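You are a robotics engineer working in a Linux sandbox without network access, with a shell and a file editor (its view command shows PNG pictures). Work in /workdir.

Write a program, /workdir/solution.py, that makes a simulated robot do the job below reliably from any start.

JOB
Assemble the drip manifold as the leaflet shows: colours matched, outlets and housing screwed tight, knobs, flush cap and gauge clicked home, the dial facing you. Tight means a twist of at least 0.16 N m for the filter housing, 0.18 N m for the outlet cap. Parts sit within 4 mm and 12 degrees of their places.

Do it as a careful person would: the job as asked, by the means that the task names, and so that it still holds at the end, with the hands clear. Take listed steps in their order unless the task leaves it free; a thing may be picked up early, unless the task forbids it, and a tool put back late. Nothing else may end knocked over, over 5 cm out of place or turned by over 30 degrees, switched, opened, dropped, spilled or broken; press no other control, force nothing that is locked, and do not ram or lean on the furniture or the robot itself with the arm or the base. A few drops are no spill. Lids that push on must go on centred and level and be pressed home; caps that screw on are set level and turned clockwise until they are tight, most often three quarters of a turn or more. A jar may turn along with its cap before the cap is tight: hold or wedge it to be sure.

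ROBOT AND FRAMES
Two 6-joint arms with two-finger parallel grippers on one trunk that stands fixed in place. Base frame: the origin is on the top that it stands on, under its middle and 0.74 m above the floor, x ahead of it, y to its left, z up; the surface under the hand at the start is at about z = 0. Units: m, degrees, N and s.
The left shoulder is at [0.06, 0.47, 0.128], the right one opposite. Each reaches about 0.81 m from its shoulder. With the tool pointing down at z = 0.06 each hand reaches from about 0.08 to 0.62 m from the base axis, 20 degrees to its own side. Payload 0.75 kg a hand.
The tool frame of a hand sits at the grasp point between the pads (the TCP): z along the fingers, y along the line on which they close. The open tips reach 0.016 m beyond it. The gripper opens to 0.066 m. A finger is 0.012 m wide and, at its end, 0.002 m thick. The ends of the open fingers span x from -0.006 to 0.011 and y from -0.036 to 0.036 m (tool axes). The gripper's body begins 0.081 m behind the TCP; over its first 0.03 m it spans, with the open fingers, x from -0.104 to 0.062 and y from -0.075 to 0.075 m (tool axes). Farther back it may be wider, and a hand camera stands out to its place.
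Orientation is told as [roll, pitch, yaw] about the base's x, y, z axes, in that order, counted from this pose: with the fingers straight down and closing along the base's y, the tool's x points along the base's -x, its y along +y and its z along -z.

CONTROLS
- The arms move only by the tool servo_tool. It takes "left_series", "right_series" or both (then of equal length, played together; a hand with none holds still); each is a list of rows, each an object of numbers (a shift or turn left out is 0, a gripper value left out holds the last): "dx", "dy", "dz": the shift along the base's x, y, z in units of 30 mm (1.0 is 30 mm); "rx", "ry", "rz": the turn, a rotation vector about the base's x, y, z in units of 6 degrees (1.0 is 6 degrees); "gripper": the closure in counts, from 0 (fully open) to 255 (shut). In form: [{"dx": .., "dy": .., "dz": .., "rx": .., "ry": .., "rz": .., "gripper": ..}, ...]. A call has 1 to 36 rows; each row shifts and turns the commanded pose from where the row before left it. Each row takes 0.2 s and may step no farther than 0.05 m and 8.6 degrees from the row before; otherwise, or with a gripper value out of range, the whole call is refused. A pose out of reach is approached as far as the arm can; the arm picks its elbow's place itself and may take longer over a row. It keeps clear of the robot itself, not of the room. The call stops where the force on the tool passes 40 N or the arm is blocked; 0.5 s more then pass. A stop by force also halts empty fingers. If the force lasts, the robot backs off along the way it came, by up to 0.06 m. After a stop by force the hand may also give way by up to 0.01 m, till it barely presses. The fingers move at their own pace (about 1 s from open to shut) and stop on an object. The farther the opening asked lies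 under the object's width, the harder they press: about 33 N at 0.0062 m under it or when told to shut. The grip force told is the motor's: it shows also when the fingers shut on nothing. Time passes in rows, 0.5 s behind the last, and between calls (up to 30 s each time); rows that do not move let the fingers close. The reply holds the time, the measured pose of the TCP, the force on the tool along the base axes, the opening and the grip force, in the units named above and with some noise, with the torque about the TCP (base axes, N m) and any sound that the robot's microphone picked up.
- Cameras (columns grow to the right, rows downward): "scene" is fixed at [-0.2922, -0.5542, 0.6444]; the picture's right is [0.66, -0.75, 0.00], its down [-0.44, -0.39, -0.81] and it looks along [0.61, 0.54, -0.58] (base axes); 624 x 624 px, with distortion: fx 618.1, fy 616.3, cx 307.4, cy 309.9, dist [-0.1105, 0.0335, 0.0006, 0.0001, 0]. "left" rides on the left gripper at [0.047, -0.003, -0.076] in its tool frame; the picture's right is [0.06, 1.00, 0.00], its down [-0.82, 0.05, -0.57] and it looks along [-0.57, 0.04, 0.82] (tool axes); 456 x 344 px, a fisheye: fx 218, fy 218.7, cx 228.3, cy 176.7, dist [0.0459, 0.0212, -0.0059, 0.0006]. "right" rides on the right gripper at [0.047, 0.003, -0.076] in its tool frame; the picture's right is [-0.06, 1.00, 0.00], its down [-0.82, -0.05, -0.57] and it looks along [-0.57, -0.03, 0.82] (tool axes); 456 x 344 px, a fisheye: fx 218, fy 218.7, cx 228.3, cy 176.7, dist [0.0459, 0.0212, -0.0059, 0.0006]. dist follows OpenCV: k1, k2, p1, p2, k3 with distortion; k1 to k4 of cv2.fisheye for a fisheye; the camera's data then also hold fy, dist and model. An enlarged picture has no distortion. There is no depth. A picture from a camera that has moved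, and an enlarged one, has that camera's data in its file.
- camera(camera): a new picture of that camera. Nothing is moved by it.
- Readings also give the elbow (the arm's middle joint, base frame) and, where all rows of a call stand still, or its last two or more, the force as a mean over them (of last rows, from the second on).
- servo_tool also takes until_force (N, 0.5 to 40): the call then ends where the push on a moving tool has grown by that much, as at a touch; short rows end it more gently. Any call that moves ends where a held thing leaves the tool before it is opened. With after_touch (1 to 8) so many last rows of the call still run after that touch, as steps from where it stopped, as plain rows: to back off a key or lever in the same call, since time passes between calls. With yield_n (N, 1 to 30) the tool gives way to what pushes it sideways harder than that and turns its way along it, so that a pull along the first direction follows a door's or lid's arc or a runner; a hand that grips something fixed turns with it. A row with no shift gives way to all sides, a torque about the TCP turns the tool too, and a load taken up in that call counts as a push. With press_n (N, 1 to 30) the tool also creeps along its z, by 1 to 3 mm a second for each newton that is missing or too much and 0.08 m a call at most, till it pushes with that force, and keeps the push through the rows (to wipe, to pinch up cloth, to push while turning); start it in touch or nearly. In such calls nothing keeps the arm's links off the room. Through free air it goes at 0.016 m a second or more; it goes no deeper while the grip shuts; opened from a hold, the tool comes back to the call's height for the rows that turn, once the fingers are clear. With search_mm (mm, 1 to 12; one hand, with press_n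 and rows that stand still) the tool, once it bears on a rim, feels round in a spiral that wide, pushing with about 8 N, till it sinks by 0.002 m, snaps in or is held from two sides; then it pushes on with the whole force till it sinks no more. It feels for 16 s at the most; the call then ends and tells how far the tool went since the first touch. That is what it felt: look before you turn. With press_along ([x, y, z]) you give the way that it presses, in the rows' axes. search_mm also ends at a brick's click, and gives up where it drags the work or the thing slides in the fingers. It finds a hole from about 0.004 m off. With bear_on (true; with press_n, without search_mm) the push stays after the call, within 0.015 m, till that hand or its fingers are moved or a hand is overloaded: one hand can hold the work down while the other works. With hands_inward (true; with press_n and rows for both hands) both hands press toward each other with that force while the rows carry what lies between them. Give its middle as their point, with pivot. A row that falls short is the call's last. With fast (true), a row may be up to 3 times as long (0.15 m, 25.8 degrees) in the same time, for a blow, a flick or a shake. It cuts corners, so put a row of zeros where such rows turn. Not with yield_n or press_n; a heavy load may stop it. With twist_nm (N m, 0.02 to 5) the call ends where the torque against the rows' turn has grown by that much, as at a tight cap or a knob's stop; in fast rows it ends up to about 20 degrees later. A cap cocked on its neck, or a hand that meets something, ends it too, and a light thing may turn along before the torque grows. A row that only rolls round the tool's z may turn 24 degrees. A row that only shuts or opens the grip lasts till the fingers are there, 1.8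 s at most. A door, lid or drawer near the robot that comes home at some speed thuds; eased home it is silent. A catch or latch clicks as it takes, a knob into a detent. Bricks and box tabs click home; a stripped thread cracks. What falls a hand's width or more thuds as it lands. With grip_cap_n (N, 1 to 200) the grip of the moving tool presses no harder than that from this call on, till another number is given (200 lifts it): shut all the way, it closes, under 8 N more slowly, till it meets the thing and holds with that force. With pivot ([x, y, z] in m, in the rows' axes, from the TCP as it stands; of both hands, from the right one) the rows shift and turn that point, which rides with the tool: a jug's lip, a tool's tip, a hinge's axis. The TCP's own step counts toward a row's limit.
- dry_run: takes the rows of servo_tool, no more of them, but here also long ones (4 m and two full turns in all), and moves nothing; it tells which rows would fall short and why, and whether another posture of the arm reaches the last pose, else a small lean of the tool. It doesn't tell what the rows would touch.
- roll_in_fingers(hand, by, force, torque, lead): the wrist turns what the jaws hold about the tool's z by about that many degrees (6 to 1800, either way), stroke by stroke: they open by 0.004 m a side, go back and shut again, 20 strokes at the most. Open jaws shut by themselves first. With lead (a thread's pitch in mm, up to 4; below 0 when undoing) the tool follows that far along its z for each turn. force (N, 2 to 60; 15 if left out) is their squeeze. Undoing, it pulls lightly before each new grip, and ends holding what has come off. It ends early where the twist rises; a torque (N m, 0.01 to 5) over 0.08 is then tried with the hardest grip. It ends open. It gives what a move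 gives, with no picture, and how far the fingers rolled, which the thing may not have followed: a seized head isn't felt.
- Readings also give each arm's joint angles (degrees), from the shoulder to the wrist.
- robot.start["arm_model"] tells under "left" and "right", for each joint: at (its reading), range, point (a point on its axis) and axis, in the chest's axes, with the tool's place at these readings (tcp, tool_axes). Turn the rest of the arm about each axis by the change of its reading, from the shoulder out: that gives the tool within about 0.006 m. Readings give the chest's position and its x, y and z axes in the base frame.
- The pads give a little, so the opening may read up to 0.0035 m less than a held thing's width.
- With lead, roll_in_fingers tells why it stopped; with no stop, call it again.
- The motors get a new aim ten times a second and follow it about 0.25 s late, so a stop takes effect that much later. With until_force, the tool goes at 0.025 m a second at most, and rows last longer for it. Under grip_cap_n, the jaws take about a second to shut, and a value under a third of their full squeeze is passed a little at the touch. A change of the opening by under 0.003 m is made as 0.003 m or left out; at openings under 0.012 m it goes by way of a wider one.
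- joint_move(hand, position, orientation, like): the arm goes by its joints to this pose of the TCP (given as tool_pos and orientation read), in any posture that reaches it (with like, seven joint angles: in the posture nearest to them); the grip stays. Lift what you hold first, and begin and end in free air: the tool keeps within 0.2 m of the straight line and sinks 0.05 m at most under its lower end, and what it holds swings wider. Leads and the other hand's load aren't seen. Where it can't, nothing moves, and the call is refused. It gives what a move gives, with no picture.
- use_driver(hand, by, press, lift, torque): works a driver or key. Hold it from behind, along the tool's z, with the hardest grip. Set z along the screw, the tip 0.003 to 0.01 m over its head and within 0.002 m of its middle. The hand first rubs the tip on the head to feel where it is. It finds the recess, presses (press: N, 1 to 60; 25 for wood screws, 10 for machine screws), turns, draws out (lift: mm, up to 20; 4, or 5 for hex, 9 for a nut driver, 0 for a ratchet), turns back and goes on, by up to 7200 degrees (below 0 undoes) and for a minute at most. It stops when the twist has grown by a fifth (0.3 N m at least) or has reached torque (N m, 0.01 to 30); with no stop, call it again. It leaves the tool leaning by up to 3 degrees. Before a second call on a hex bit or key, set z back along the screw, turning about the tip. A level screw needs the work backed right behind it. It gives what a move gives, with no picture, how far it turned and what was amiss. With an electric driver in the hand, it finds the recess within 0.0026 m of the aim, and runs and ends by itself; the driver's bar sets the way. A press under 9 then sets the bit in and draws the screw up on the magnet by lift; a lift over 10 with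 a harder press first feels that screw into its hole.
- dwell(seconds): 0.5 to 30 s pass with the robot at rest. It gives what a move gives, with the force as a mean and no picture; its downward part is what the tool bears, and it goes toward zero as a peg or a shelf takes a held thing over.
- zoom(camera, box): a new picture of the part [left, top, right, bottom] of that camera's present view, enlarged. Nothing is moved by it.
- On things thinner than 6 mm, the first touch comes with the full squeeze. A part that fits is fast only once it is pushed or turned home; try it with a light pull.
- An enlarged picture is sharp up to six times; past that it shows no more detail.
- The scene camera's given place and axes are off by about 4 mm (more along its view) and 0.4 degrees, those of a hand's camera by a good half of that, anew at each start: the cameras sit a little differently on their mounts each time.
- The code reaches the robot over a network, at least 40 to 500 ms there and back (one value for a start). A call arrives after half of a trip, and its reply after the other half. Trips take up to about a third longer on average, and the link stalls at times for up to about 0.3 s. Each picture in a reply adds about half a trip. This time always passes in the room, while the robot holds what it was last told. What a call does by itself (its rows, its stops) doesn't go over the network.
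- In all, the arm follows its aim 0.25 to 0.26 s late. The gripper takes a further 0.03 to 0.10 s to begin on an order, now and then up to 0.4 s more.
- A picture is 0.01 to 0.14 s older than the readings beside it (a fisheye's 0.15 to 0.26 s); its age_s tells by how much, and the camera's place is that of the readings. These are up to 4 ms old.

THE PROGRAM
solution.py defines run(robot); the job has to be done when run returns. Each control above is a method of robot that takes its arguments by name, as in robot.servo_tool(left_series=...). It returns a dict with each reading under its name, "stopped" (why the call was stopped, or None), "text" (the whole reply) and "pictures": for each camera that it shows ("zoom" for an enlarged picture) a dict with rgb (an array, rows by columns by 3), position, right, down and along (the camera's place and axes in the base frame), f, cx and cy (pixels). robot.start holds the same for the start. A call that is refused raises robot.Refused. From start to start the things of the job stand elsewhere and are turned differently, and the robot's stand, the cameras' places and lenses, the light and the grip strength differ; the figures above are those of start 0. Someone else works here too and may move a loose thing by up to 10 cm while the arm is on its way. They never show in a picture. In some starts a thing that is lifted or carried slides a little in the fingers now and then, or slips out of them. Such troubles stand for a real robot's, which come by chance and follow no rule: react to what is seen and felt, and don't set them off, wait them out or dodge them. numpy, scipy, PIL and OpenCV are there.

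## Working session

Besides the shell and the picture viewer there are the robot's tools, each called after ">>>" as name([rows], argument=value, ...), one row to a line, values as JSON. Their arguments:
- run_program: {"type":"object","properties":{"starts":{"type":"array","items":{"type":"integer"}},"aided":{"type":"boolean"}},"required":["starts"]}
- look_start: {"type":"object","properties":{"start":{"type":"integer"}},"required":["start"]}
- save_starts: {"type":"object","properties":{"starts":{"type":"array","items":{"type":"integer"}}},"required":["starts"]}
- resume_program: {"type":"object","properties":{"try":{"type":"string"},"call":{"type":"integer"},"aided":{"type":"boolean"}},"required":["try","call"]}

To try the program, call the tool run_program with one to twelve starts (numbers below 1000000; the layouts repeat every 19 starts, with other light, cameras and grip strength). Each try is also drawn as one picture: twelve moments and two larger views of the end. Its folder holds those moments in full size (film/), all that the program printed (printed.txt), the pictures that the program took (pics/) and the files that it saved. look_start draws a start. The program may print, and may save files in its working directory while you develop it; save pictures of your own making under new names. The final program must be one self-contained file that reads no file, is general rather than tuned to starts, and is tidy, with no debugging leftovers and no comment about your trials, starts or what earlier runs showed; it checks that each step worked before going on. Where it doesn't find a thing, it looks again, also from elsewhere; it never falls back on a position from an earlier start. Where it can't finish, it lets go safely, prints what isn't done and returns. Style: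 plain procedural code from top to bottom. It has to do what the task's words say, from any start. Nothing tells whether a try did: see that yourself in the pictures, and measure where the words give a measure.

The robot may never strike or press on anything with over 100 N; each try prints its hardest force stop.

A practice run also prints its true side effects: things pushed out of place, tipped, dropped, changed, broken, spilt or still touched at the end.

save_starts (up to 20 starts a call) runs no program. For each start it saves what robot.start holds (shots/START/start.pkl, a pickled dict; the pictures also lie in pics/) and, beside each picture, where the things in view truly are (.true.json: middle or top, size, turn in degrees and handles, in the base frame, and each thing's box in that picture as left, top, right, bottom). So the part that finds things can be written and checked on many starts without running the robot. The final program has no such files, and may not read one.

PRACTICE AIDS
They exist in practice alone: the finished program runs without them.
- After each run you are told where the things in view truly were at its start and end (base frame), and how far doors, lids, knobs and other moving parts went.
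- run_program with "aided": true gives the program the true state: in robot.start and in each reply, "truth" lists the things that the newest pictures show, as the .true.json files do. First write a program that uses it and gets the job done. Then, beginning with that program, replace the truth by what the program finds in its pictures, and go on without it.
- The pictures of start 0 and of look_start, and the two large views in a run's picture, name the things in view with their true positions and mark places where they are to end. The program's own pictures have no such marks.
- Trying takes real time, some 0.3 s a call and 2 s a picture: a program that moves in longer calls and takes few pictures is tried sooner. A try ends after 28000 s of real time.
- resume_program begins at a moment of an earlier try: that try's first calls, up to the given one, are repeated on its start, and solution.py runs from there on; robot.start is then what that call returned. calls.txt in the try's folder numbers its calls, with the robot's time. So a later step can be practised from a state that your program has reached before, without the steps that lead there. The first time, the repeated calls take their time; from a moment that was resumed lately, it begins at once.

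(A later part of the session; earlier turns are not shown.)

>>> run_program(starts=[41,45,46,47,48,49,51,52,54,56,57,62])

```text
start 41: the program ran to its end; ended at 1615 s after 873 calls; force stops 1, the hardest at 40 N; side effects: none; picture: runs/038_start41/film.png
truly, at the start (base frame, m): drip manifold middle [0.416, 0.012, 0.039], turned -91.0 degrees; filter screen middle [0.196, 0.237, 0.029], turned 50.0 degrees; flow insert middle [0.301, -0.093, 0.013], turned -123.0 degrees; line marker middle [0.289, -0.354, 0.056], turned -86.0 degrees; flow insert middle [0.363, 0.294, 0.013], turned -71.0 degrees; line marker middle [0.381, -0.347, 0.056], turned -86.0 degrees; flow insert middle [0.306, -0.03, 0.013], turned -68.0 degrees; line marker middle [0.243, -0.357, 0.056], turned -86.0 degrees; flow insert middle [0.239, -0.251, 0.013], turned 1.0 degrees; line marker middle [0.335, -0.351, 0.056], turned -86.0 degrees; filter housing middle [0.443, 0.295, 0.025], turned -140.0 degrees; flush cap middle [0.535, 0.312, 0.008], turned 105.0 degrees; pressure gauge middle [0.182, -0.175, 0.01], turned 156.0 degrees; outlet cap middle [0.089, 0.3, 0.021], turned -8.0 degrees; valve knob middle [0.193, -0.077, 0.008], turned 14.0 degrees; outlet cap middle [0.282, 0.298, 0.021], turned -127.0 degrees
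truly, at the end (base frame, m): drip manifold middle [0.423, 0.017, 0.039], turned -92.0 degrees; filter screen middle [0.439, 0.163, 0.087], turned 107.0 degrees; line marker middle [0.477, 0.038, 0.068], turned -92.0 degrees; line marker middle [0.475, -0.027, 0.068], turned -92.0 degrees; line marker middle [0.475, -0.091, 0.068], turned -92.0 degrees; line marker middle [0.47, -0.154, 0.068], turned -92.0 degrees; filter housing middle [0.44, 0.163, 0.097], turned 49.0 degrees; flush cap middle [0.44, 0.163, 0.129], turned 119.0 degrees; pressure gauge middle [0.437, 0.099, 0.092], turned -92.0 degrees; outlet cap middle [0.435, 0.039, 0.089], turned -70.0 degrees; valve knob middle [0.388, -0.023, 0.054], turned -60.0 degrees; outlet cap middle [0.428, -0.153, 0.089], turned 114.0 degrees; valve knob middle [0.385, -0.087, 0.054], turned 73.0 degrees; outlet cap middle [0.433, -0.025, 0.089], turned -64.0 degrees; valve knob middle [0.39, 0.041, 0.054], turned 104.0 degrees; outlet cap middle [0.43, -0.089, 0.089], turned 48.0 degrees
The manifold is assembled.

start 45: the program ran to its end; ended at 1910 s after 899 calls; force stops 0; side effects: none; picture: runs/038_start45/film.png
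truly, at the start (base frame, m): drip manifold middle [0.434, -0.014, 0.039], turned -90.0 degrees; filter screen middle [0.433, 0.259, 0.029], turned 43.0 degrees; flow insert middle [0.189, -0.095, 0.013], turned -48.0 degrees; line marker middle [0.434, -0.386, 0.056], turned -101.0 degrees; flow insert middle [0.104, 0.31, 0.013], turned 169.0 degrees; line marker middle [0.524, -0.404, 0.056], turned -101.0 degrees; flow insert middle [0.402, -0.305, 0.013], turned -126.0 degrees; line marker middle [0.388, -0.378, 0.056], turned -101.0 degrees; flow insert middle [0.153, 0.027, 0.013], turned 80.0 degrees; line marker middle [0.479, -0.395, 0.056], turned -101.0 degrees; filter housing middle [0.249, 0.334, 0.025], turned -75.0 degrees; flush cap middle [0.449, 0.447, 0.008], turned 74.0 degrees; pressure gauge middle [0.259, 0.108, 0.01], turned -169.0 degrees; outlet cap middle [0.117, 0.131, 0.021], turned -99.0 degrees; valve knob middle [0.501, -0.297, 0.008], turned -11.0 degrees; outlet cap middle [0.118, -0.122, 0.021], turned -155.0 degrees
truly, at the end (base frame, m): drip manifold middle [0.434, -0.014, 0.039], turned -91.0 degrees; filter screen middle [0.448, 0.132, 0.087], turned 73.0 degrees; line marker middle [0.488, 0.006, 0.068], turned -91.0 degrees; line marker middle [0.487, -0.058, 0.068], turned -91.0 degrees; line marker middle [0.485, -0.122, 0.068], turned -91.0 degrees; line marker middle [0.483, -0.185, 0.068], turned -91.0 degrees; filter housing middle [0.448, 0.131, 0.097], turned -32.0 degrees; flush cap middle [0.448, 0.131, 0.129], turned 28.0 degrees; pressure gauge middle [0.447, 0.067, 0.092], turned -92.0 degrees; outlet cap middle [0.446, 0.007, 0.089], turned -43.0 degrees; valve knob middle [0.397, -0.184, 0.054],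 turned -74.0 degrees; outlet cap middle [0.443, -0.121, 0.089], turned 116.0 degrees; valve knob middle [0.398, -0.12, 0.054], turned 131.0 degrees; outlet cap middle [0.444, -0.057, 0.089], turned 126.0 degrees; valve knob middle [0.401, 0.008, 0.054], turned 75.0 degrees; outlet cap middle [0.442, -0.185, 0.089], turned -26.0 degrees
the gauge would not go in; trying again
The manifold is assembled.

start 46: the program ran to its end; ended at 1939 s after 946 calls; force stops 1, the hardest at 40 N; side effects: none; picture: runs/038_start46/film.png
truly, at the start (base frame, m): drip manifold middle [0.367, 0.038, 0.039], turned -90.0 degrees; filter screen middle [0.218, 0.165, 0.029], turned -34.0 degrees; flow insert middle [0.117, 0.172, 0.013], turned 124.0 degrees; line marker middle [0.308, -0.231, 0.056], turned -86.0 degrees; flow insert middle [0.249, 0.45, 0.013], turned 170.0 degrees; line marker middle [0.4, -0.225, 0.056], turned -86.0 degrees; flow insert middle [0.103, 0.121, 0.013], turned 106.0 degrees; line marker middle [0.262, -0.234, 0.056], turned -86.0 degrees; flow insert middle [0.088, 0.293, 0.013], turned -70.0 degrees; line marker middle [0.354, -0.228, 0.056], turned -86.0 degrees; filter housing middle [0.456, 0.335, 0.025], turned -97.0 degrees; flush cap middle [0.17, 0.373, 0.008], turned -43.0 degrees; pressure gauge middle [0.001, 0.166, 0.01], turned -13.0 degrees; outlet cap middle [0.246, 0.075, 0.021], turned 43.0 degrees; valve knob middle [0.099, 0.073, 0.008], turned -90.0 degrees; outlet cap middle [0.353, 0.348, 0.021], turned 149.0 degrees
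truly, at the end (base frame, m): drip manifold middle [0.368, 0.039, 0.039], turned -90.0 degrees; filter screen middle [0.38, 0.185, 0.087], turned 25.0 degrees; line marker middle [0.422, 0.061, 0.068], turned -90.0 degrees; line marker middle [0.422, -0.003, 0.068], turned -90.0 degrees; line marker middle [0.421, -0.067, 0.068], turned -90.0 degrees; line marker middle [0.419, -0.131, 0.068], turned -90.0 degrees; filter housing middle [0.38, 0.185, 0.097], turned -60.0 degrees; flush cap middle [0.38, 0.185, 0.129], turned 32.0 degrees; pressure gauge middle [0.38, 0.121, 0.092], turned 89.0 degrees; outlet cap middle [0.378, -0.131, 0.089], turned -55.0 degrees; valve knob middle [0.334, 0.061, 0.054], turned 0.0 degrees; outlet cap middle [0.379, 0.061, 0.089], turned 162.0 degrees; valve knob middle [0.334, -0.067, 0.054], turned -102.0 degrees; outlet cap middle [0.379, -0.003, 0.089], turned 68.0 degrees; valve knob middle [0.334, -0.003, 0.054], turned -129.0 degrees; outlet cap middle [0.379, -0.067, 0.089], turned 135.0 degrees
the fingers did not get hold of the flush cap; trying again
the left hand cannot get there; trying again
the left hand cannot get there; trying again
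the fingers did not get hold of the gauge; trying again
the fingers did not get hold of the gauge; trying again
The manifold is assembled.

start 47: the program ran to its end; ended at 1568 s after 826 calls; force stops 0; side effects: none; picture: runs/038_start47/film.png
truly, at the start (base frame, m): drip manifold middle [0.434, -0.014, 0.039], turned -90.0 degrees; filter screen middle [0.264, 0.038, 0.029], turned -149.0 degrees; flow insert middle [0.274, -0.022, 0.013], turned 84.0 degrees; line marker middle [0.364, -0.331, 0.056], turned -94.0 degrees; flow insert middle [0.106, 0.194, 0.013], turned 8.0 degrees; line marker middle [0.455, -0.337, 0.056], turned -94.0 degrees; flow insert middle [0.218, -0.345, 0.013], turned -93.0 degrees; line marker middle [0.318, -0.328, 0.056], turned -94.0 degrees; flow insert middle [0.207, 0.295, 0.013], turned -5.0 degrees; line marker middle [0.409, -0.334, 0.056], turned -94.0 degrees; filter housing middle [0.381, 0.282, 0.025], turned -108.0 degrees; flush cap middle [0.219, 0.118, 0.008], turned 83.0 degrees; pressure gauge middle [0.497, 0.284, 0.01], turned 106.0 degrees; outlet cap middle [0.217, -0.074, 0.021], turned -87.0 degrees; valve knob middle [0.268, 0.093, 0.008], turned 45.0 degrees; outlet cap middle [0.417, 0.368, 0.021], turned 44.0 degrees
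truly, at the end (base frame, m): drip manifold middle [0.437, -0.013, 0.039], turned -92.0 degrees; filter screen middle [0.453, 0.133, 0.087], turned -91.0 degrees; line marker middle [0.492, 0.007, 0.068], turned -92.0 degrees; line marker middle [0.49, -0.057, 0.068], turned -92.0 degrees; line marker middle [0.487, -0.12, 0.068], turned -92.0 degrees; line marker middle [0.484, -0.184, 0.068], turned -92.0 degrees; filter housing middle [0.453, 0.133, 0.097], turned 14.0 degrees; flush cap middle [0.453, 0.133, 0.129], turned 137.0 degrees; pressure gauge middle [0.451, 0.069, 0.092], turned -92.0 degrees; outlet cap middle [0.443, -0.183, 0.089], turned 175.0 degrees; valve knob middle [0.404, 0.01, 0.054], turned 101.0 degrees; outlet cap middle [0.449, 0.009, 0.089], turned 66.0 degrees; valve knob middle [0.402, -0.054, 0.054], turned -170.0 degrees; outlet cap middle [0.445, -0.119, 0.089], turned -134.0 degrees; valve knob middle [0.4, -0.118, 0.054], turned -105.0 degrees; outlet cap middle [0.447, -0.055, 0.089], turned -17.0 degrees
the housing is not where it was; trying again
The manifold is assembled.

start 48: the program ran to its end; ended at 1770 s after 865 calls; force stops 0; side effects: none; picture: runs/038_start48/film.png
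truly, at the start (base frame, m): drip manifold middle [0.434, -0.014, 0.039], turned -90.0 degrees; filter screen middle [0.199, -0.008, 0.029], turned -178.0 degrees; flow insert middle [0.331, 0.021, 0.013], turned 107.0 degrees; line marker middle [0.313, -0.349, 0.056], turned -69.0 degrees; flow insert middle [0.11, 0.198, 0.013], turned -81.0 degrees; line marker middle [0.399, -0.316, 0.056], turned -69.0 degrees; flow insert middle [0.213, 0.108, 0.013], turned 13.0 degrees; line marker middle [0.27, -0.366, 0.056], turned -69.0 degrees; flow insert middle [0.243, 0.031, 0.013], turned 105.0 degrees; line marker middle [0.356, -0.333, 0.056], turned -69.0 degrees; filter housing middle [0.368, 0.37, 0.025], turned -126.0 degrees; flush cap middle [0.312, 0.275, 0.008], turned 179.0 degrees; pressure gauge middle [0.114, 0.073, 0.01], turned 25.0 degrees; outlet cap middle [0.102, -0.085, 0.021], turned 154.0 degrees; valve knob middle [0.191, -0.14, 0.008], turned 54.0 degrees; outlet cap middle [0.32, -0.244, 0.021], turned 121.0 degrees
truly, at the end (base frame, m): drip manifold middle [0.429, -0.015, 0.039], turned -92.0 degrees; filter screen middle [0.446, 0.131, 0.087], turned -107.0 degrees; line marker middle [0.484, 0.005, 0.068], turned -92.0 degrees; line marker middle [0.48, -0.059, 0.068], turned -92.0 degrees; line marker middle [0.478, -0.123, 0.068], turned -92.0 degrees; line marker middle [0.476, -0.187, 0.068], turned -92.0 degrees; filter housing middle [0.445, 0.13, 0.097], turned -47.0 degrees; flush cap middle [0.445, 0.13, 0.129], turned -138.0 degrees; pressure gauge middle [0.443, 0.066, 0.092], turned -92.0 degrees; outlet cap middle [0.436, -0.121, 0.089], turned 45.0 degrees; valve knob middle [0.396, 0.008, 0.054], turned 131.0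 degrees; outlet cap middle [0.438, -0.058, 0.089], turned 101.0 degrees; valve knob middle [0.393, -0.056, 0.054], turned -111.0 degrees; outlet cap middle [0.434, -0.185, 0.089], turned 49.0 degrees; valve knob middle [0.391, -0.12, 0.054], turned -102.0 degrees; outlet cap middle [0.441, 0.006, 0.089], turned 150.0 degrees
The manifold is assembled.

start 49: the program ran to its end; ended at 1965 s after 884 calls; force stops 1, the hardest at 44 N; side effects: none; picture: runs/038_start49/film.png
truly, at the start (base frame, m): drip manifold middle [0.365, -0.009, 0.039], turned -90.0 degrees; filter screen middle [0.307, 0.332, 0.029], turned -48.0 degrees; flow insert middle [0.238, -0.045, 0.013], turned -36.0 degrees; line marker middle [0.32, -0.374, 0.056], turned -93.0 degrees; flow insert middle [0.394, 0.249, 0.013], turned 4.0 degrees; line marker middle [0.412, -0.379, 0.056], turned -93.0 degrees; flow insert middle [0.307, -0.301, 0.013], turned 22.0 degrees; line marker middle [0.274, -0.371, 0.056], turned -93.0 degrees; flow insert middle [0.138, 0.299, 0.013], turned -29.0 degrees; line marker middle [0.366, -0.376, 0.056], turned -93.0 degrees; filter housing middle [0.381, 0.352, 0.025], turned -79.0 degrees; flush cap middle [0.159, -0.069, 0.008], turned 120.0 degrees; pressure gauge middle [0.229, 0.254, 0.01], turned -131.0 degrees; outlet cap middle [0.243, -0.171, 0.021], turned 110.0 degrees; valve knob middle [0.118, -0.222, 0.008], turned -105.0 degrees; outlet cap middle [0.129, 0.11, 0.021], turned -46.0 degrees
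truly, at the end (base frame, m): drip manifold middle [0.36, -0.007, 0.039], turned -91.0 degrees; filter screen middle [0.374, 0.139, 0.087], turned -18.0 degrees; line marker middle [0.417, 0.014, 0.068], turned -91.0 degrees; line marker middle [0.413, -0.05, 0.068], turned -91.0 degrees; line marker middle [0.411, -0.114, 0.068], turned -91.0 degrees; line marker middle [0.41, -0.177, 0.068], turned -92.0 degrees; filter housing middle [0.374, 0.139, 0.097], turned -47.0 degrees; flush cap middle [0.374, 0.139, 0.129], turned -166.0 degrees; pressure gauge middle [0.373, 0.075, 0.092], turned -92.0 degrees; outlet cap middle [0.371, -0.049, 0.089], turned -65.0 degrees; valve knob middle [0.326, -0.048, 0.054], turned 179.0 degrees; outlet cap middle [0.372, 0.015, 0.089], turned 9.0 degrees; valve knob middle [0.324, -0.112, 0.054], turned -49.0 degrees; outlet cap middle [0.368, -0.177, 0.089], turned 134.0 degrees; valve knob middle [0.327, 0.016, 0.054], turned -22.0 degrees; outlet cap middle [0.369, -0.113, 0.089], turned 105.0 degrees
what was taken for the insert does not look like it; trying again
the right hand cannot get there; trying again
the right hand cannot get there; trying again
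the left hand met something: stopped in row 11 (left hand): the force on the tool passed its limit at 44 N (the readings are from after the stop); the commanded pose is now the measured one; trying again
the gauge is not where it was; trying again
what was taken for the gauge does not look like it; trying again
The manifold is assembled.

start 51: the program ran to its end; ended at 2729 s after 1116 calls; force stops 1, the hardest at 40 N; side effects: none; picture: runs/038_start51/film.png
truly, at the start (base frame, m): drip manifold middle [0.434, -0.014, 0.039], turned -90.0 degrees; filter screen middle [0.177, 0.208, 0.029], turned -157.0 degrees; flow insert middle [0.288, -0.066, 0.013], turned -93.0 degrees; line marker middle [0.47, -0.38, 0.056], turned -86.0 degrees; flow insert middle [0.181, -0.108, 0.013], turned 130.0 degrees; line marker middle [0.562, -0.374, 0.056], turned -86.0 degrees; flow insert middle [0.199, -0.218, 0.013], turned 57.0 degrees; line marker middle [0.424, -0.383, 0.056], turned -86.0 degrees; flow insert middle [0.322, -0.338, 0.013], turned -147.0 degrees; line marker middle [0.516, -0.377, 0.056], turned -86.0 degrees; filter housing middle [0.241, 0.365, 0.025], turned -37.0 degrees; flush cap middle [0.471, 0.388, 0.008], turned 178.0 degrees; pressure gauge middle [0.099, 0.131, 0.01], turned -81.0 degrees; outlet cap middle [0.317, -0.13, 0.021], turned -148.0 degrees; valve knob middle [0.185, 0.11, 0.008], turned -58.0 degrees; outlet cap middle [0.487, 0.285, 0.021], turned -133.0 degrees
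truly, at the end (base frame, m): drip manifold middle [0.44, -0.021, 0.039], turned -91.0 degrees; filter screen middle [0.177, 0.208, 0.029], turned -157.0 degrees; line marker middle [0.47, -0.38, 0.056], turned -86.0 degrees; flow insert middle [0.45, -0.063, 0.075], turned 54.0 degrees; line marker middle [0.562, -0.374, 0.056], turned -86.0 degrees; flow insert middle [0.449, -0.127, 0.075], turned -5.0 degrees; line marker middle [0.424, -0.383, 0.056], turned -86.0 degrees; flow insert middle [0.447, -0.191, 0.075], turned -174.0 degrees; line marker middle [0.516, -0.377, 0.056], turned -86.0 degrees; filter housing middle [0.241, 0.365, 0.025], turned -37.0 degrees; pressure gauge middle [0.099, 0.131, 0.01], turned -81.0 degrees; outlet cap middle [0.317, -0.13, 0.021], turned -148.0 degrees; valve knob middle [0.404, -0.126, 0.054], turned -136.0 degrees; outlet cap middle [0.451, 0.001, 0.089], turned -130.0 degrees; valve knob middle [0.405, -0.062, 0.054], turned -136.0 degrees; outlet cap middle [0.215, 0.005, 0.021], turned -91.0 degrees
what was taken for the knob does not look like it; trying again
the cap left the fingers; trying again
the cap would not go in; trying again
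the cap would not go in; trying again
the cap would not go in; trying again
the cap would not go in; trying again
the cap would not go in; trying again
the cap would not go in; trying again
the cap would not go in; trying again
the cap would not go in; trying again
the cap would not go in; trying again
the cap would not go in; trying again
the cap would not go in; trying again
the cap would not go in; trying again
the cap would not go in; trying again
Giving up: the cap could not be fitted.
Not done: cap, cap, cap, cap, screen, housing, flush cap, gauge, green marker, orange marker, blue marker, red marker.

start 52: the program ran to its end; ended at 1678 s after 912 calls; force stops 0; side effects: none; picture: runs/038_start52/film.png
truly, at the start (base frame, m): drip manifold middle [0.439, -0.015, 0.039], turned -91.0 degrees; filter screen middle [0.535, 0.332, 0.029], turned 91.0 degrees; flow insert middle [0.188, 0.174, 0.013], turned 56.0 degrees; line marker middle [0.378, -0.356, 0.056], turned -86.0 degrees; flow insert middle [0.133, 0.343, 0.013], turned -104.0 degrees; line marker middle [0.469, -0.35, 0.056], turned -86.0 degrees; flow insert middle [0.318, -0.023, 0.013], turned 162.0 degrees; line marker middle [0.332, -0.359, 0.056], turned -86.0 degrees; flow insert middle [0.228, 0.292, 0.013], turned -9.0 degrees; line marker middle [0.423, -0.353, 0.056], turned -86.0 degrees; filter housing middle [0.106, 0.082, 0.025], turned -58.0 degrees; flush cap middle [0.066, 0.192, 0.008], turned -62.0 degrees; pressure gauge middle [0.308, 0.242, 0.01], turned 51.0 degrees; outlet cap middle [0.204, 0.07, 0.021], turned -16.0 degrees; valve knob middle [0.33, -0.071, 0.008], turned 76.0 degrees; outlet cap middle [0.457, 0.365, 0.021], turned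 -50.0 degrees
truly, at the end (base frame, m): drip manifold middle [0.44, -0.014, 0.039], turned -90.0 degrees; filter screen middle [0.45, 0.132, 0.087], turned 105.0 degrees; line marker middle [0.494, 0.008, 0.068], turned -90.0 degrees; line marker middle [0.495, -0.055, 0.068], turned -90.0 degrees; line marker middle [0.494, -0.12, 0.068], turned -90.0 degrees; line marker middle [0.495, -0.183, 0.068], turned -90.0 degrees; filter housing middle [0.45, 0.132, 0.097], turned 59.0 degrees; flush cap middle [0.45, 0.132, 0.129], turned 28.0 degrees; pressure gauge middle [0.451, 0.068, 0.092], turned -89.0 degrees; outlet cap middle [0.452, -0.184, 0.089], turned -112.0 degrees; valve knob middle [0.407, -0.184, 0.054], turned 105.0 degrees; outlet cap middle [0.451, 0.008, 0.089], turned -67.0 degrees; valve knob middle [0.406, 0.008, 0.054], turned 90.0 degrees; outlet cap middle [0.452, -0.056, 0.089], turned 91.0 degrees; valve knob middle [0.407, -0.056, 0.054], turned -68.0 degrees; outlet cap middle [0.452, -0.12, 0.089], turned 117.0 degrees
The manifold is assembled.

start 54: the program ran to its end; ended at 1299 s after 676 calls; force stops 5, the hardest at 65 N; side effects: none; picture: runs/038_start54/film.png
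truly, at the start (base frame, m): drip manifold middle [0.434, -0.014, 0.039], turned -90.0 degrees; filter screen middle [0.2, 0.152, 0.029], turned -56.0 degrees; flow insert middle [0.377, 0.376, 0.013], turned -104.0 degrees; line marker middle [0.321, -0.38, 0.056], turned -78.0 degrees; flow insert middle [0.243, 0.044, 0.013], turned 91.0 degrees; line marker middle [0.411, -0.36, 0.056], turned -78.0 degrees; flow insert middle [0.267, -0.116, 0.013], turned 160.0 degrees; line marker middle [0.276, -0.39, 0.056], turned -78.0 degrees; flow insert middle [0.145, 0.035, 0.013], turned 130.0 degrees; line marker middle [0.366, -0.37, 0.056], turned -78.0 degrees; filter housing middle [0.189, 0.373, 0.025], turned 57.0 degrees; flush cap middle [0.388, 0.3, 0.008], turned 109.0 degrees; pressure gauge middle [0.317, 0.408, 0.01], turned 10.0 degrees; outlet cap middle [0.219, -0.033, 0.021], turned 18.0 degrees; valve knob middle [0.37, -0.297, 0.008], turned 134.0 degrees; outlet cap middle [0.138, 0.183, 0.021], turned -154.0 degrees
truly, at the end (base frame, m): drip manifold middle [0.44, -0.012, 0.039], turned -90.0 degrees; filter screen middle [0.451, 0.134, 0.087], turned 4.0 degrees; line marker middle [0.321, -0.38, 0.056], turned -78.0 degrees; line marker middle [0.411, -0.36, 0.056], turned -78.0 degrees; line marker middle [0.276, -0.39, 0.056], turned -78.0 degrees; line marker middle [0.366, -0.37, 0.056], turned -78.0 degrees; filter housing middle [0.173, 0.38, 0.025], turned 138.0 degrees; flush cap middle [0.388, 0.3, 0.008], turned 109.0 degrees; pressure gauge middle [0.317, 0.408, 0.01], turned 10.0 degrees; outlet cap middle [0.451, -0.054, 0.089], turned -74.0 degrees; valve knob middle [0.406, -0.118, 0.054], turned 44.0 degrees; outlet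 cap middle [0.452, 0.01, 0.089], turned -96.0 degrees; valve knob middle [0.407, 0.01, 0.054], turned 136.0 degrees; outlet cap middle [0.451, -0.118, 0.089], turned 121.0 degrees; valve knob middle [0.406, -0.182, 0.054], turned 165.0 degrees; outlet cap middle [0.451, -0.182, 0.089], turned -164.0 degrees
the left hand met something: stopped in row 7 (left hand): the force on the tool passed its limit at 54 N (the readings are from after the stop); the commanded pose is now the measured one; trying again
the left hand met something: stopped in row 7 (left hand): the force on the tool passed its limit at 60 N (the readings are from after the stop); the commanded pose is now the measured one; trying again
the left hand met something: stopped in row 7 (left hand): the force on the tool passed its limit at 65 N (the readings are from after the stop); the commanded pose is now the measured one; trying again
the left hand met something: stopped in row 8 (left hand): the force on the tool passed its limit at 49 N (the readings are from after the stop); the commanded pose is now the measured one; trying again
the left hand met something: stopped in row 8 (left hand): the force on the tool passed its limit at 60 N (the readings are from after the stop); the commanded pose is now the measured one; trying again
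there is no way to take the housing; trying again
there is no way to take the housing; trying again
there is no way to take the housing; trying again
there is no way to take the housing; trying again
there is no way to take the housing; trying again
there is no way to take the housing; trying again
there is no way to take the housing; trying again
there is no way to take the housing; trying again
there is no way to take the housing; trying again
there is no way to take the housing; trying again
there is no way to take the housing; trying again
Giving up: the housing could not be fitted.
Not done: housing, flush cap, gauge, green marker, orange marker, blue marker, red marker.

start 56: the program ran to its end; ended at 1784 s after 874 calls; force stops 0; side effects: none; picture: runs/038_start56/film.png
truly, at the start (base frame, m): drip manifold middle [0.431, 0.048, 0.039], turned -88.0 degrees; filter screen middle [0.164, 0.278, 0.029], turned 91.0 degrees; flow insert middle [0.217, -0.208, 0.013], turned 138.0 degrees; line marker middle [0.381, -0.311, 0.056], turned -93.0 degrees; flow insert middle [0.204, -0.064, 0.013], turned 171.0 degrees; line marker middle [0.473, -0.316, 0.056], turned -93.0 degrees; flow insert middle [0.164, 0.227, 0.013], turned -26.0 degrees; line marker middle [0.335, -0.309, 0.056], turned -93.0 degrees; flow insert middle [0.167, -0.167, 0.013], turned 70.0 degrees; line marker middle [0.427, -0.314, 0.056], turned -93.0 degrees; filter housing middle [0.39, 0.462, 0.025], turned -75.0 degrees; flush cap middle [0.304, 0.319, 0.008], turned -22.0 degrees; pressure gauge middle [0.144, -0.004, 0.01], turned -105.0 degrees; outlet cap middle [0.283, -0.014, 0.021], turned -117.0 degrees; valve knob middle [0.155, -0.079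, 0.008], turned 172.0 degrees; outlet cap middle [0.224, 0.13, 0.021], turned 104.0 degrees
truly, at the end (base frame, m): drip manifold middle [0.436, 0.051, 0.039], turned -89.0 degrees; filter screen middle [0.445, 0.197, 0.087], turned 152.0 degrees; line marker middle [0.491, 0.074, 0.068], turned -89.0 degrees; line marker middle [0.49, 0.01, 0.068], turned -89.0 degrees; line marker middle [0.492, -0.054, 0.068], turned -89.0 degrees; line marker middle [0.491, -0.118, 0.068], turned -89.0 degrees; filter housing middle [0.445, 0.197, 0.097], turned 60.0 degrees; flush cap middle [0.445, 0.197, 0.129], turned 21.0 degrees; pressure gauge middle [0.446, 0.133, 0.092], turned -90.0 degrees; outlet cap middle [0.449, -0.055, 0.089], turned 168.0 degrees; valve knob middle [0.403, 0.009, 0.054], turned 120.0 degrees; outlet cap middle [0.447, 0.073, 0.089], turned 147.0 degrees; valve knob middle [0.402, 0.073, 0.054], turned 45.0 degrees; outlet cap middle [0.448, 0.009, 0.089], turned -93.0 degrees; valve knob middle [0.404, -0.055, 0.054], turned -110.0 degrees; outlet cap middle [0.45, -0.119, 0.089], turned -110.0 degrees
The manifold is assembled.

start 57: the program ran to its end; ended at 1810 s after 847 calls; force stops 0; side effects: none; picture: runs/038_start57/film.png
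truly, at the start (base frame, m): drip manifold middle [0.393, -0.001, 0.039], turned -90.0 degrees; filter screen middle [0.238, 0.164, 0.029], turned 63.0 degrees; flow insert middle [0.109, -0.04, 0.013], turned -79.0 degrees; line marker middle [0.321, -0.298, 0.056], turned -89.0 degrees; flow insert middle [0.256, 0.053, 0.013], turned 61.0 degrees; line marker middle [0.413, -0.297, 0.056], turned -89.0 degrees; flow insert middle [0.17, -0.149, 0.013], turned 24.0 degrees; line marker middle [0.275, -0.299, 0.056], turned -89.0 degrees; flow insert middle [0.155, 0.226, 0.013], turned -161.0 degrees; line marker middle [0.367, -0.298, 0.056], turned -89.0 degrees; filter housing middle [0.459, 0.347, 0.025], turned -21.0 degrees; flush cap middle [0.087, 0.297, 0.008], turned -177.0 degrees; pressure gauge middle [0.264, 0.279, 0.01], turned -160.0 degrees; outlet cap middle [0.267, 0.444, 0.021], turned -105.0 degrees; valve knob middle [0.214, 0.109, 0.008], turned -3.0 degrees; outlet cap middle [0.357, 0.376, 0.021], turned -61.0 degrees
truly, at the end (base frame, m): drip manifold middle [0.391, 0.001, 0.039], turned -91.0 degrees; filter screen middle [0.404, 0.147, 0.087], turned 121.0 degrees; line marker middle [0.444, 0.023, 0.068], turned -91.0 degrees; line marker middle [0.444, -0.041, 0.068], turned -91.0 degrees; line marker middle [0.443, -0.106, 0.068], turned -91.0 degrees; line marker middle [0.442, -0.169, 0.068], turned -91.0 degrees; filter housing middle [0.404, 0.147, 0.097], turned 46.0 degrees; flush cap middle [0.404, 0.147, 0.129], turned -87.0 degrees; pressure gauge middle [0.403, 0.083, 0.092], turned -91.0 degrees; outlet cap middle [0.403, 0.023, 0.089], turned -108.0 degrees; valve knob middle [0.358, 0.024, 0.054], turned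 73.0 degrees; outlet cap middle [0.401, -0.169, 0.089], turned 143.0 degrees; valve knob middle [0.356, -0.104, 0.054], turned 121.0 degrees; outlet cap middle [0.401, -0.105, 0.089], turned -120.0 degrees; valve knob middle [0.357, -0.04, 0.054], turned 76.0 degrees; outlet cap middle [0.402, -0.041, 0.089], turned -39.0 degrees
what was taken for the gauge does not look like it; trying again
what was taken for the gauge does not look like it; trying again
The manifold is assembled.

start 62: the program ran to its end; ended at 1510 s after 833 calls; force stops 0; side effects: none; picture: runs/038_start62/film.png
truly, at the start (base frame, m): drip manifold middle [0.42, 0.056, 0.039], turned -90.0 degrees; filter screen middle [0.28, 0.416, 0.029], turned -112.0 degrees; flow insert middle [0.163, 0.155, 0.013], turned 13.0 degrees; line marker middle [0.397, -0.309, 0.056], turned -111.0 degrees; flow insert middle [0.501, 0.329, 0.013], turned 45.0 degrees; line marker middle [0.483, -0.342, 0.056], turned -111.0 degrees; flow insert middle [0.229, -0.098, 0.013], turned -66.0 degrees; line marker middle [0.354, -0.293, 0.056], turned -111.0 degrees; flow insert middle [0.143, -0.111, 0.013], turned 54.0 degrees; line marker middle [0.44, -0.326, 0.056], turned -111.0 degrees; filter housing middle [0.158, 0.245, 0.025], turned 65.0 degrees; flush cap middle [0.296, 0.026, 0.008], turned 126.0 degrees; pressure gauge middle [0.231, 0.284, 0.01], turned -79.0 degrees; outlet cap middle [0.356, 0.345, 0.021], turned 131.0 degrees; valve knob middle [0.23, -0.014, 0.008], turned 74.0 degrees; outlet cap middle [0.066, 0.309, 0.021], turned -115.0 degrees
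truly, at the end (base frame, m): drip manifold middle [0.416, 0.055, 0.039], turned -91.0 degrees; filter screen middle [0.428, 0.202, 0.087], turned -50.0 degrees; line marker middle [0.47, 0.077, 0.068], turned -91.0 degrees; line marker middle [0.468, 0.013, 0.068], turned -91.0 degrees; line marker middle [0.469, -0.051, 0.068], turned -91.0 degrees; line marker middle [0.468, -0.115, 0.068], turned -91.0 degrees; filter housing middle [0.429, 0.201, 0.097], turned 45.0 degrees; flush cap middle [0.429, 0.201, 0.129], turned -174.0 degrees; pressure gauge middle [0.428, 0.137, 0.092], turned -91.0 degrees; outlet cap middle [0.426, 0.013, 0.089], turned 132.0 degrees; valve knob middle [0.38, -0.114, 0.054], turned -3.0 degrees; outlet cap middle [0.427, 0.077, 0.089], turned -40.0 degrees; valve knob middle [0.381, -0.05, 0.054], turned 13.0 degrees; outlet cap middle [0.425, -0.115, 0.089], turned -79.0 degrees; valve knob middle [0.382, 0.078, 0.054], turned -79.0 degrees; outlet cap middle [0.426, -0.051, 0.089], turned 49.0 degrees
The manifold is assembled.
```

```bash
cd /workdir; for s in 54 49 46; do echo == $s; grep -E "TROUBLE|TAKE|robot's body" runs/038_start$s/dev.txt | grep -B2 -A1 TROUBLE | cut -c1-210 | head -36; done
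```

```text
== 54
#601 TAKE None screen left [ 0.2   0.15 -0.  ] cost 0.07 tilts 0.00 0.00 room 12.00 t 1119.60
#624 TAKE None housing left [0.17 0.34 0.03] cost 16.01 tilts 21.00 21.00 room 12.00 t 1156.00
#628 TROUBLE the left hand met something: stopped in row 7 (left hand): the force on the tool passed its limit at 54 N (the readings are from after the stop); the commanded pose is now the measured one
#632 TAKE None housing left [0.17 0.35 0.03] cost 17.02 tilts 21.00 21.00 room 12.00 t 1171.80
#636 TROUBLE the left hand met something: stopped in row 7 (left hand): the force on the tool passed its limit at 60 N (the readings are from after the stop); the commanded pose is now the measured one
#640 TAKE None housing left [0.17 0.35 0.03] cost 22.96 tilts 21.00 21.00 room 12.00 t 1188.80
#644 TROUBLE the left hand met something: stopped in row 7 (left hand): the force on the tool passed its limit at 65 N (the readings are from after the stop); the commanded pose is now the measured one
#648 TAKE None housing left [0.16 0.35 0.03] cost 30.78 tilts 21.00 21.00 room 12.00 t 1205.40
#652 TROUBLE the left hand met something: stopped in row 8 (left hand): the force on the tool passed its limit at 49 N (the readings are from after the stop); the commanded pose is now the measured one
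#656 TAKE None housing left [0.17 0.34 0.03] cost 48.48 tilts 21.20 21.00 room 12.00 t 1223.00
#657    reply: None | heard None ["row 16 (row 16: the arm would meet the robot's body; short by 0.005 m and 0.0 degrees)"]
#660 TROUBLE the left hand met something: stopped in row 8 (left hand): the force on the tool passed its limit at 60 N (the readings are from after the stop); the commanded pose is now the measured one
#664 TROUBLE there is no way to take the housing
#664 TROUBLE there is no way to take the housing
#666 TROUBLE there is no way to take the housing
#666 TROUBLE there is no way to take the housing
#668 TROUBLE there is no way to take the housing
#668 TROUBLE there is no way to take the housing
#670 TROUBLE there is no way to take the housing
#670 TROUBLE there is no way to take the housing
#672 TROUBLE there is no way to take the housing
#672 TROUBLE there is no way to take the housing
#674 TROUBLE there is no way to take the housing
== 49
#122 TAKE None knob right [ 0.43 -0.28 -0.  ] cost 2.65 tilts 0.00 0.00 room 7.15 t 257.50
#147 TAKE green insert left [ 0.24 -0.04 -0.  ] cost 6.76 tilts 7.50 7.50 room 4.57 t 302.90
#153 TROUBLE what was taken for the insert does not look like it
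#168 TAKE green insert left [ 0.2   0.02 -0.  ] cost 6.94 tilts 7.50 7.50 room 4.57 t 355.40
--
#343 TAKE None cap right [ 0.15 -0.36 -0.  ] cost 1.37 tilts 0.00 0.00 room 9.45 t 729.70
#348    reply: None | heard None ["row 6 (row 6: the arm would meet the robot's body; short by 0.005 m and 0.0 degrees)"]
#348 TROUBLE the right hand cannot get there
#350 TAKE None cap right [ 0.25 -0.17 -0.  ] cost 1.23 tilts 0.00 0.00 room 9.45 t 745.10
--
#521    reply: None | heard None ["row 13 (row 13: the arm would meet the robot's body; short by 0.02 m and 0.0 degrees)"]
#524    reply: None | heard None ["row 1 (row 1: the arm would meet the robot's body; short by 0.024 m and 1.0 degrees)"]
#524 TROUBLE the right hand cannot get there
#528 TAKE None cap right [ 0.15 -0.36  0.  ] cost 3.79 tilts 7.56 7.50 room 9.45 t 1192.00
--
#691 TAKE None flush cap left [ 0.16 -0.07  0.  ] cost 10.50 tilts 0.00 0.00 room 2.30 t 1594.40
#712 TAKE None gauge left [0.25 0.23 0.01] cost 24.88 tilts 45.00 45.00 room 9.91 t 1636.60
#716 TROUBLE the left hand met something: stopped in row 11 (left hand): the force on the tool passed its limit at 44 N (the readings are from after the stop); the commanded pose is now the measured one
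#718 TAKE None gauge left [0.36 0.56 0.01] cost 20.98 tilts 45.00 45.00 room 9.91 t 1649.90
#720 TROUBLE the gauge is not where it was
#722 TAKE None gauge left [0.39 0.58 0.01] cost 21.10 tilts 45.00 45.00 room 9.91 t 1660.30
#725 TROUBLE what was taken for the gauge does not look like it
#729 TAKE None gauge left [0.25 0.23 0.01] cost 2.41 tilts 0.00 0.00 room 12.00 t 1673.10
== 46
#589 TAKE None housing left [0.46 0.36 0.  ] cost 0.45 tilts 0.00 0.00 room 12.00 t 1211.50
#637 TAKE None flush cap left [0.17 0.37 0.  ] cost 10.49 tilts 0.00 0.00 room 2.30 t 1329.70
#645 TROUBLE the fingers did not get hold of the flush cap
#649 TAKE None flush cap left [0.17 0.37 0.  ] cost 11.71 tilts 6.71 7.50 room 2.20 t 1349.70
#653    reply: None | heard None ["row 1 (row 1: the arm would meet the robot's body; short by 0.006 m and 0.0 degrees)"]
#653 TROUBLE the left hand cannot get there
#657 TAKE None flush cap left [0.17 0.37 0.  ] cost 12.51 tilts 1.21 0.00 room 2.30 t 1360.70
#661    reply: None | heard None ["row 7 (row 7: the arm would meet the robot's body; short by 0.004 m and 0.0 degrees)"]
#661 TROUBLE the left hand cannot get there
#665 TAKE None flush cap left [0.17 0.37 0.  ] cost 13.46 tilts 13.70 15.00 room 2.13 t 1373.40
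--
#703 TAKE None gauge left [0.1  0.2  0.01] cost 20.83 tilts 45.00 45.00 room 9.91 t 1438.60
#733 TAKE None gauge left [0.38 0.12 0.06] cost 11.90 tilts 7.50 7.50 room 12.00 t 1506.30
#739 TROUBLE the fingers did not get hold of the gauge
#741 TAKE None gauge left [0.38 0.12 0.06] cost 13.90 tilts 7.50 7.50 room 12.00 t 1519.60
#747 TROUBLE the fingers did not get hold of the gauge
#751 TAKE None gauge left [0.47 0.18 0.01] cost 26.53 tilts 30.00 30.00 room 12.00 t 1534.00
```

View /workdir/runs/038_start54/film.png

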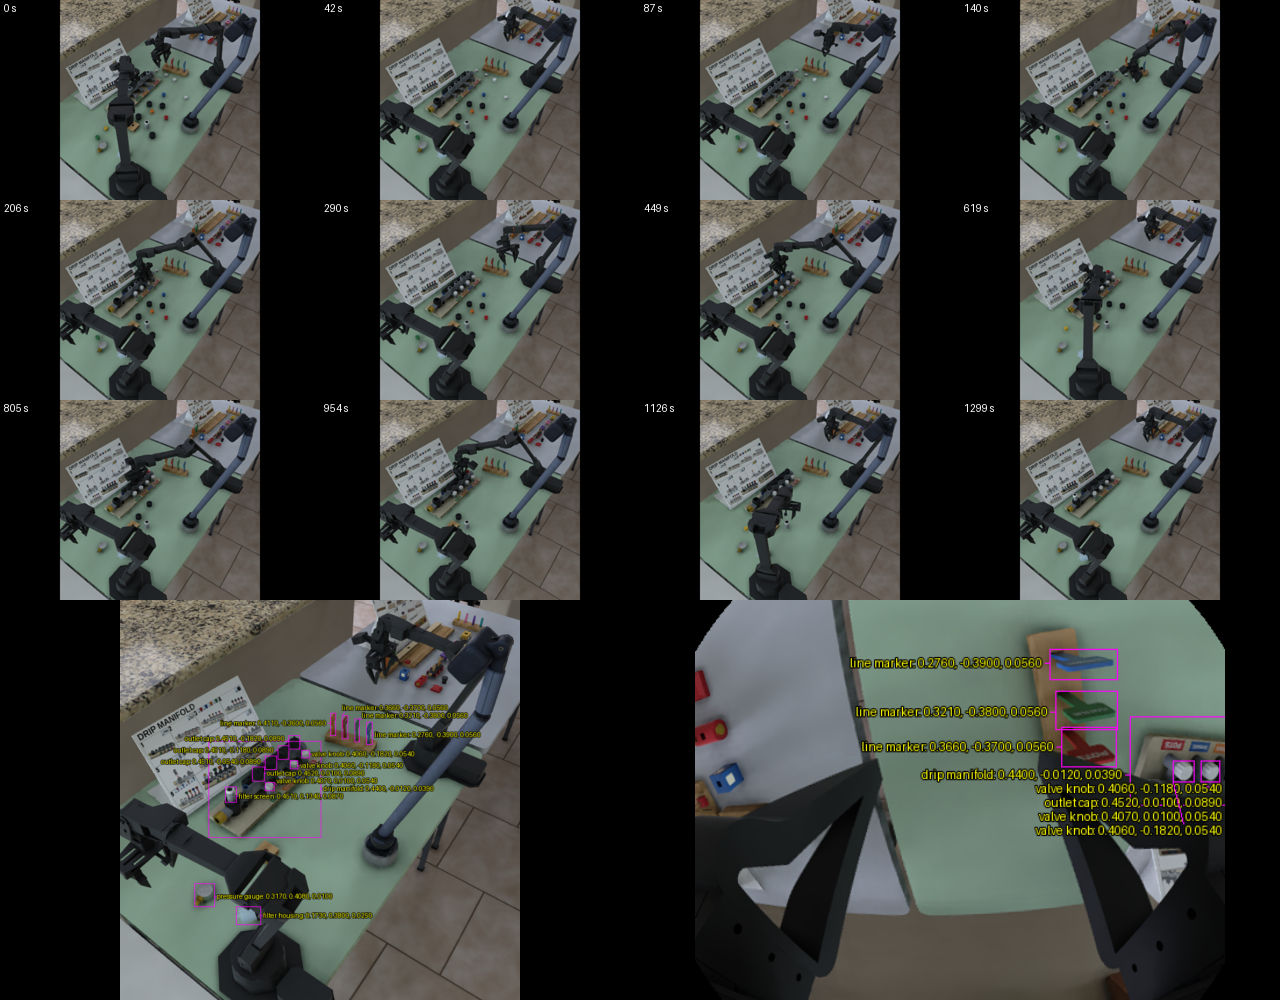

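```bash
cd /workdir; awk -F'[# ]' '$2>=685 && $2<=815' runs/038_start46/dev.txt | grep -vE "^#[0-9]+ (board|things)" | cut -c1-175 | head -120; ls runs/038_start46/ov | awk -F_ '$1>=685 && $1<=815' | tr '\n' ' '
```

```text
#687 check 0.83 62 [ 0.26 -0.01 -1.16  0.04  0.05  0.  ]
#688 CHECKPOINT STEP 15 gauge t 1611 cpu 71
#688 TAKE None gauge left [0.01 0.2  0.01] cost 0.98 tilts 7.50 7.50 room 12.00 t 1410.70
#691 look 0.74 likeness 0.96 1.00
#691 miss [  0.39  -0.27 -57.8 ] [-0.31  0.09 -2.71]
#693 look 0.81 likeness 0.96 1.00
#693 miss [-1.89 -1.22 -0.43] [ 0.14  0.16 -0.1 ]
#694 shut t 1424.30 F [ 0.23 -0.91  6.21] T [ 0.26 -0.15 -0.02] open 42.70 33.20
#696 in hand [-2.65  0.54  0.27  0.1  -0.13 -0.05] match 0.82 124
#698 in hand [-2.6   0.62  0.22  0.1  -0.01 -0.13] match 0.78 120
#700 down [ 1.08  3.02 -1.21] t 1434.90 F [-1.1  0.8 16. ] T [0.07 0.03 0.11] open 42.70 33.30
#703 TAKE None gauge left [0.1  0.2  0.01] cost 20.83 tilts 45.00 45.00 room 9.91 t 1438.60
#706 look 0.70 likeness 0.87 1.00
#706 miss [ -7.04  -3.93 -57.51] [  0.09   0.15 -16.04]
#708 look 0.74 likeness 0.95 1.00
#708 miss [ 2.86  0.62 -0.93] [0.36 0.36 0.93]
#710 look 0.79 likeness 0.95 1.00
#710 miss [-2.88  6.26 -1.31] [1.58 0.62 0.12]
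#712 look 0.78 likeness 0.93 1.00
#712 miss [ 4.5  -5.03 -0.76] [-0.62 -0.08 -0.48]
#714 look 0.84 likeness 0.92 1.00
#714 miss [-2.36  0.1  -0.84] [-0.08  0.2  -0.38]
#715 shut t 1466.40 F [ 3.04 -5.62 14.43] T [ 0.32 -0.17 -0.21] open 42.40 32.40
#717 slid? 0.00 [0.21 0.   0.   0.01 0.  ] [11.  0.  0.  1.  0.]
#717 in hand [-0.1  -0.    1.48  0.06  0.29  0.6 ] match 0.00 0
#719 CHECKPOINT over gauge t 1680 cpu 77
#722 slid? 0.17 [0.14 0.15 0.13 0.1  0.13] [ 9. 10. 10.  8. 10.]
#722 in hand [-0.1  -0.    1.48  0.06  0.29  0.6 ] match 0.17 11
#722 line up [1.82 1.31 3.76]
#723 line up [-0.25  1.31  3.95]
#724 line up [-0.47 -1.28  5.11]
#726 slid? 0.15 [0.11 0.14 0.13 0.12 0.16] [ 7.  9.  9. 10. 12.]
#726 in hand [-0.1  -0.    1.48  0.06  0.29  0.6 ] match 0.15 9
#726 line up [-0.71  1.01  4.07]
#727 dip [-2.14  1.81  9.8 ] aim 10.70 t 1493.90 F [-0.5  3.6  7.3] T [ 0.06  0.4  -0.24] open 42.40 32.70
#728 dip [-2.11  1.33  9.84] aim 6.70 t 1495.00 F [ 0.7  1.2 10.4] T [ 0.22  0.27 -0.22] open 42.40 32.80
#729 scribbled [-4.18  2.33  0.47] t 1502.30 F [-5.5  2.3  1.8] T [ 0.13 -0.17  0.19] open 42.50 33.10
#729 sunk [-4.18  2.33  0.47] t 1502.30 F [-5.5  2.3  1.8] T [ 0.13 -0.17  0.19] open 42.50 33.10
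#732 check 0.11 8 [-0.15  0.01 12.34 -0.   -2.59  0.21]
#733 TAKE None gauge left [0.38 0.12 0.06] cost 11.90 tilts 7.50 7.50 room 12.00 t 1506.30
#736 miss [  1.36  -1.02 -61.15] [-0.07  0.38 -0.75]
#738 miss [1.72 0.53 0.67] [-0.15 -0.22  0.38]
#739 shut t 1516.40 F [ 0.92 -1.48  4.64] T [0.2  0.24 0.03] open 0.00 22.70
#739 TROUBLE the fingers did not get hold of the gauge
#739 CHECKPOINT trouble t 1721 cpu 79
#741 TAKE None gauge left [0.38 0.12 0.06] cost 13.90 tilts 7.50 7.50 room 12.00 t 1519.60
#744 miss [ -0.72  -1.47 -54.67] [-0.43 -0.34 -0.19]
#746 miss [ 1.12  0.27 -1.39] [0.23 0.11 0.53]
#747 shut t 1527.00 F [ 1.12 -1.36  4.7 ] T [ 0.08  0.06 -0.04] open 0.00 19.40
#747 TROUBLE the fingers did not get hold of the gauge
#747 CHECKPOINT trouble t 1731 cpu 80
#751 TAKE None gauge left [0.47 0.18 0.01] cost 26.53 tilts 30.00 30.00 room 12.00 t 1534.00
#754 look 0.40 likeness 0.90 1.00
#754 miss [ -1.81  -3.68 -64.26] [-0.46 -0.27 -5.03]
#756 look 0.38 likeness 0.82 1.00
#756 miss [-0.17 -0.56  3.32] [ 0.13  0.4  -0.62]
#758 look 0.35 likeness 0.82 1.00
#758 miss [ 1.63 -0.5   2.27] [-0.04 -0.18 -0.6 ]
#759 shut t 1568.10 F [0.06 0.37 4.37] T [ 0.07  0.18 -0.21] open 19.40 32.30
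#761 slid? 0.36 [0.49 0.39 0.28 0.22 0.25] [72. 58. 38. 27. 30.]
#761 in hand [ 3.89 -0.2  -3.47 -0.21  1.03  0.54] match 0.36 52
#763 slid? 0.33 [0.41 0.39 0.36 0.25 0.2 ] [58. 54. 49. 34. 24.]
#763 in hand [ 4.17  0.63 -3.95 -0.21  1.71  0.58] match 0.33 47
#765 down [2.94 2.51 0.83] t 1582.70 F [-4.6 17.   7. ] T [-0.32  0.06 -0.05] open 19.40 33.00
#768 TAKE None gauge left [0.22 0.   0.01] cost 21.61 tilts 45.00 45.00 room 9.91 t 1586.40
#771 look 0.84 likeness 0.96 1.00
#771 miss [  2.5   -3.28 -65.23] [-0.4   0.5  -6.07]
#773 look 0.96 likeness 0.90 1.00
#773 miss [ 2.54 -2.31 -0.52] [-0.68  0.34 -0.14]
#775 look 0.96 likeness 0.89 1.00
#775 miss [ 1.22 -0.19 -0.47] [-0.22  0.2  -0.12]
#776 shut t 1602.00 F [ 0.76 -1.13  7.5 ] T [ 0.2  -0.15  0.01] open 42.60 32.70
#778 in hand [-0.02  0.46  0.62  0.5  -0.78  0.33] match 0.84 42
#779 CHECKPOINT over gauge t 1818 cpu 101
#782 in hand [ 0.01  0.54  0.67  0.49 -0.94  0.35] match 0.83 54
#782 line up [1.76 0.45 3.08]
#783 line up [-0.47 -0.89  5.33]
#784 dip [-0.65 -0.52 11.36] aim 11.03 t 1618.20 F [-6.1  2.   3.2] T [ 0.07 -0.17  0.03] open 42.60 33.10
#785 dip [-0.58 -0.75  8.43] aim 7.03 t 1619.30 F [-1.1  0.6  3.2] T [-0.05  0.09 -0.16] open 42.60 32.90
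#786 dip [-0.6  -0.42  3.27] aim 3.03 t 1620.60 F [-4.9  1.1  2.3] T [-0.1  -0.1   0.02] open 42.60 33.50
#786 sunk [-0.6  -0.42  3.27] t 1620.60 F [-4.9  1.1  2.3] T [-0.1  -0.1   0.02] open 42.60 33.50
#789 check 0.41 27 [ 0.05  0.02  9.47 -0.03  0.41 -1.29]
#790 TAKE None gauge left [0.38 0.12 0.06] cost 18.70 tilts 7.50 7.50 room 12.00 t 1624.70
#793 miss [  1.52  -0.94 -63.23] [ 0.04 -0.13 -0.72]
#795 miss [ 1.2  -0.14  0.25] [-0.18 -0.24  0.66]
#796 shut t 1634.40 F [-0.97 -0.59  3.93] T [ 0.17  0.09 -0.02] open 19.10 33.60
#796 to turn 89.98 t 1634.40 F [-0.97 -0.59  3.93] T [ 0.17  0.09 -0.02] open 19.10 33.60
#801 regrip [-1.35  0.52  0.79] [ 0.01 -0.06 -0.  ]
#802 shut t 1644.80 F [ 5.32 -6.32  2.04] T [0.14 0.21 0.05] open 19.10 33.40
#802 to turn -0.73 t 1644.80 F [ 5.32 -6.32  2.04] T [0.14 0.21 0.05] open 19.10 33.40
#802 sunk [ 1.16 -0.02  3.57] t 1644.80 F [ 5.32 -6.32  2.04] T [0.14 0.21 0.05] open 19.10 33.40
#803    reply: None | heard snap []
#803 pressed 20 snap t 1647.90 F [ 1.79 -3.38 19.49] T [0.52 0.59 0.06] open 19.10 32.90
#806 check 0.00 0 [0. 0. 0. 0. 0. 0.]
#807 CHECKPOINT STEP 16 marker t 1870 cpu 103
#807 TAKE green marker right [ 0.31 -0.23  0.01] cost 14.26 tilts 37.66 37.50 room 12.00 t 1652.30
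#811 look 0.84 likeness 0.61 1.00
#811 miss [  0.13  -1.06 -55.96] [-1.28  0.72  0.26]
#813 look 0.70 likeness 0.57 1.00
#813 miss [ 0.52  0.16 -0.5 ] [-0.55 -0.12  0.17]
#814 shut t 1666.10 F [-1.39 -0.94  4.39] T [-0.14 -0.36 -0.12] open 2.80 33.40
0687_check_flush_cap.jpg 0690_hover_gauge.jpg 0691_look_gauge.jpg 0693_look_gauge.jpg 0696_hand_gauge.jpg 0698_hand_gauge.jpg 0705_hover_gauge.jpg 0706_look_gauge.jpg 0708_look_gauge.jpg 0710_look_gauge.jpg 0712_look_gauge.jpg 0714_look_gauge.jpg 0717_hand_gauge.jpg 0720_board.jpg 0722_hand_gauge.jpg 0726_hand_gauge.jpg 0732_check_gauge.jpg 0735_board.jpg 0735_hover_gauge.jpg 0743_board.jpg 0743_hover_gauge.jpg 0753_hover_gauge.jpg 0754_look_gauge.jpg 0756_look_gauge.jpg 0758_look_gauge.jpg 0761_hand_gauge.jpg 0763_hand_gauge.jpg 0770_hover_gauge.jpg 0771_look_gauge.jpg 0773_look_gauge.jpg 0775_look_gauge.jpg 0778_hand_gauge.jpg 0780_board.jpg 0782_hand_gauge.jpg 0789_check_gauge.jpg 0792_board.jpg 0792_hover_gauge.jpg 0801_board.jpg 0806_check_gauge.jpg 0810_hover_marker.jpg 0811_look_marker.jpg 0813_look_marker.jpg 
```

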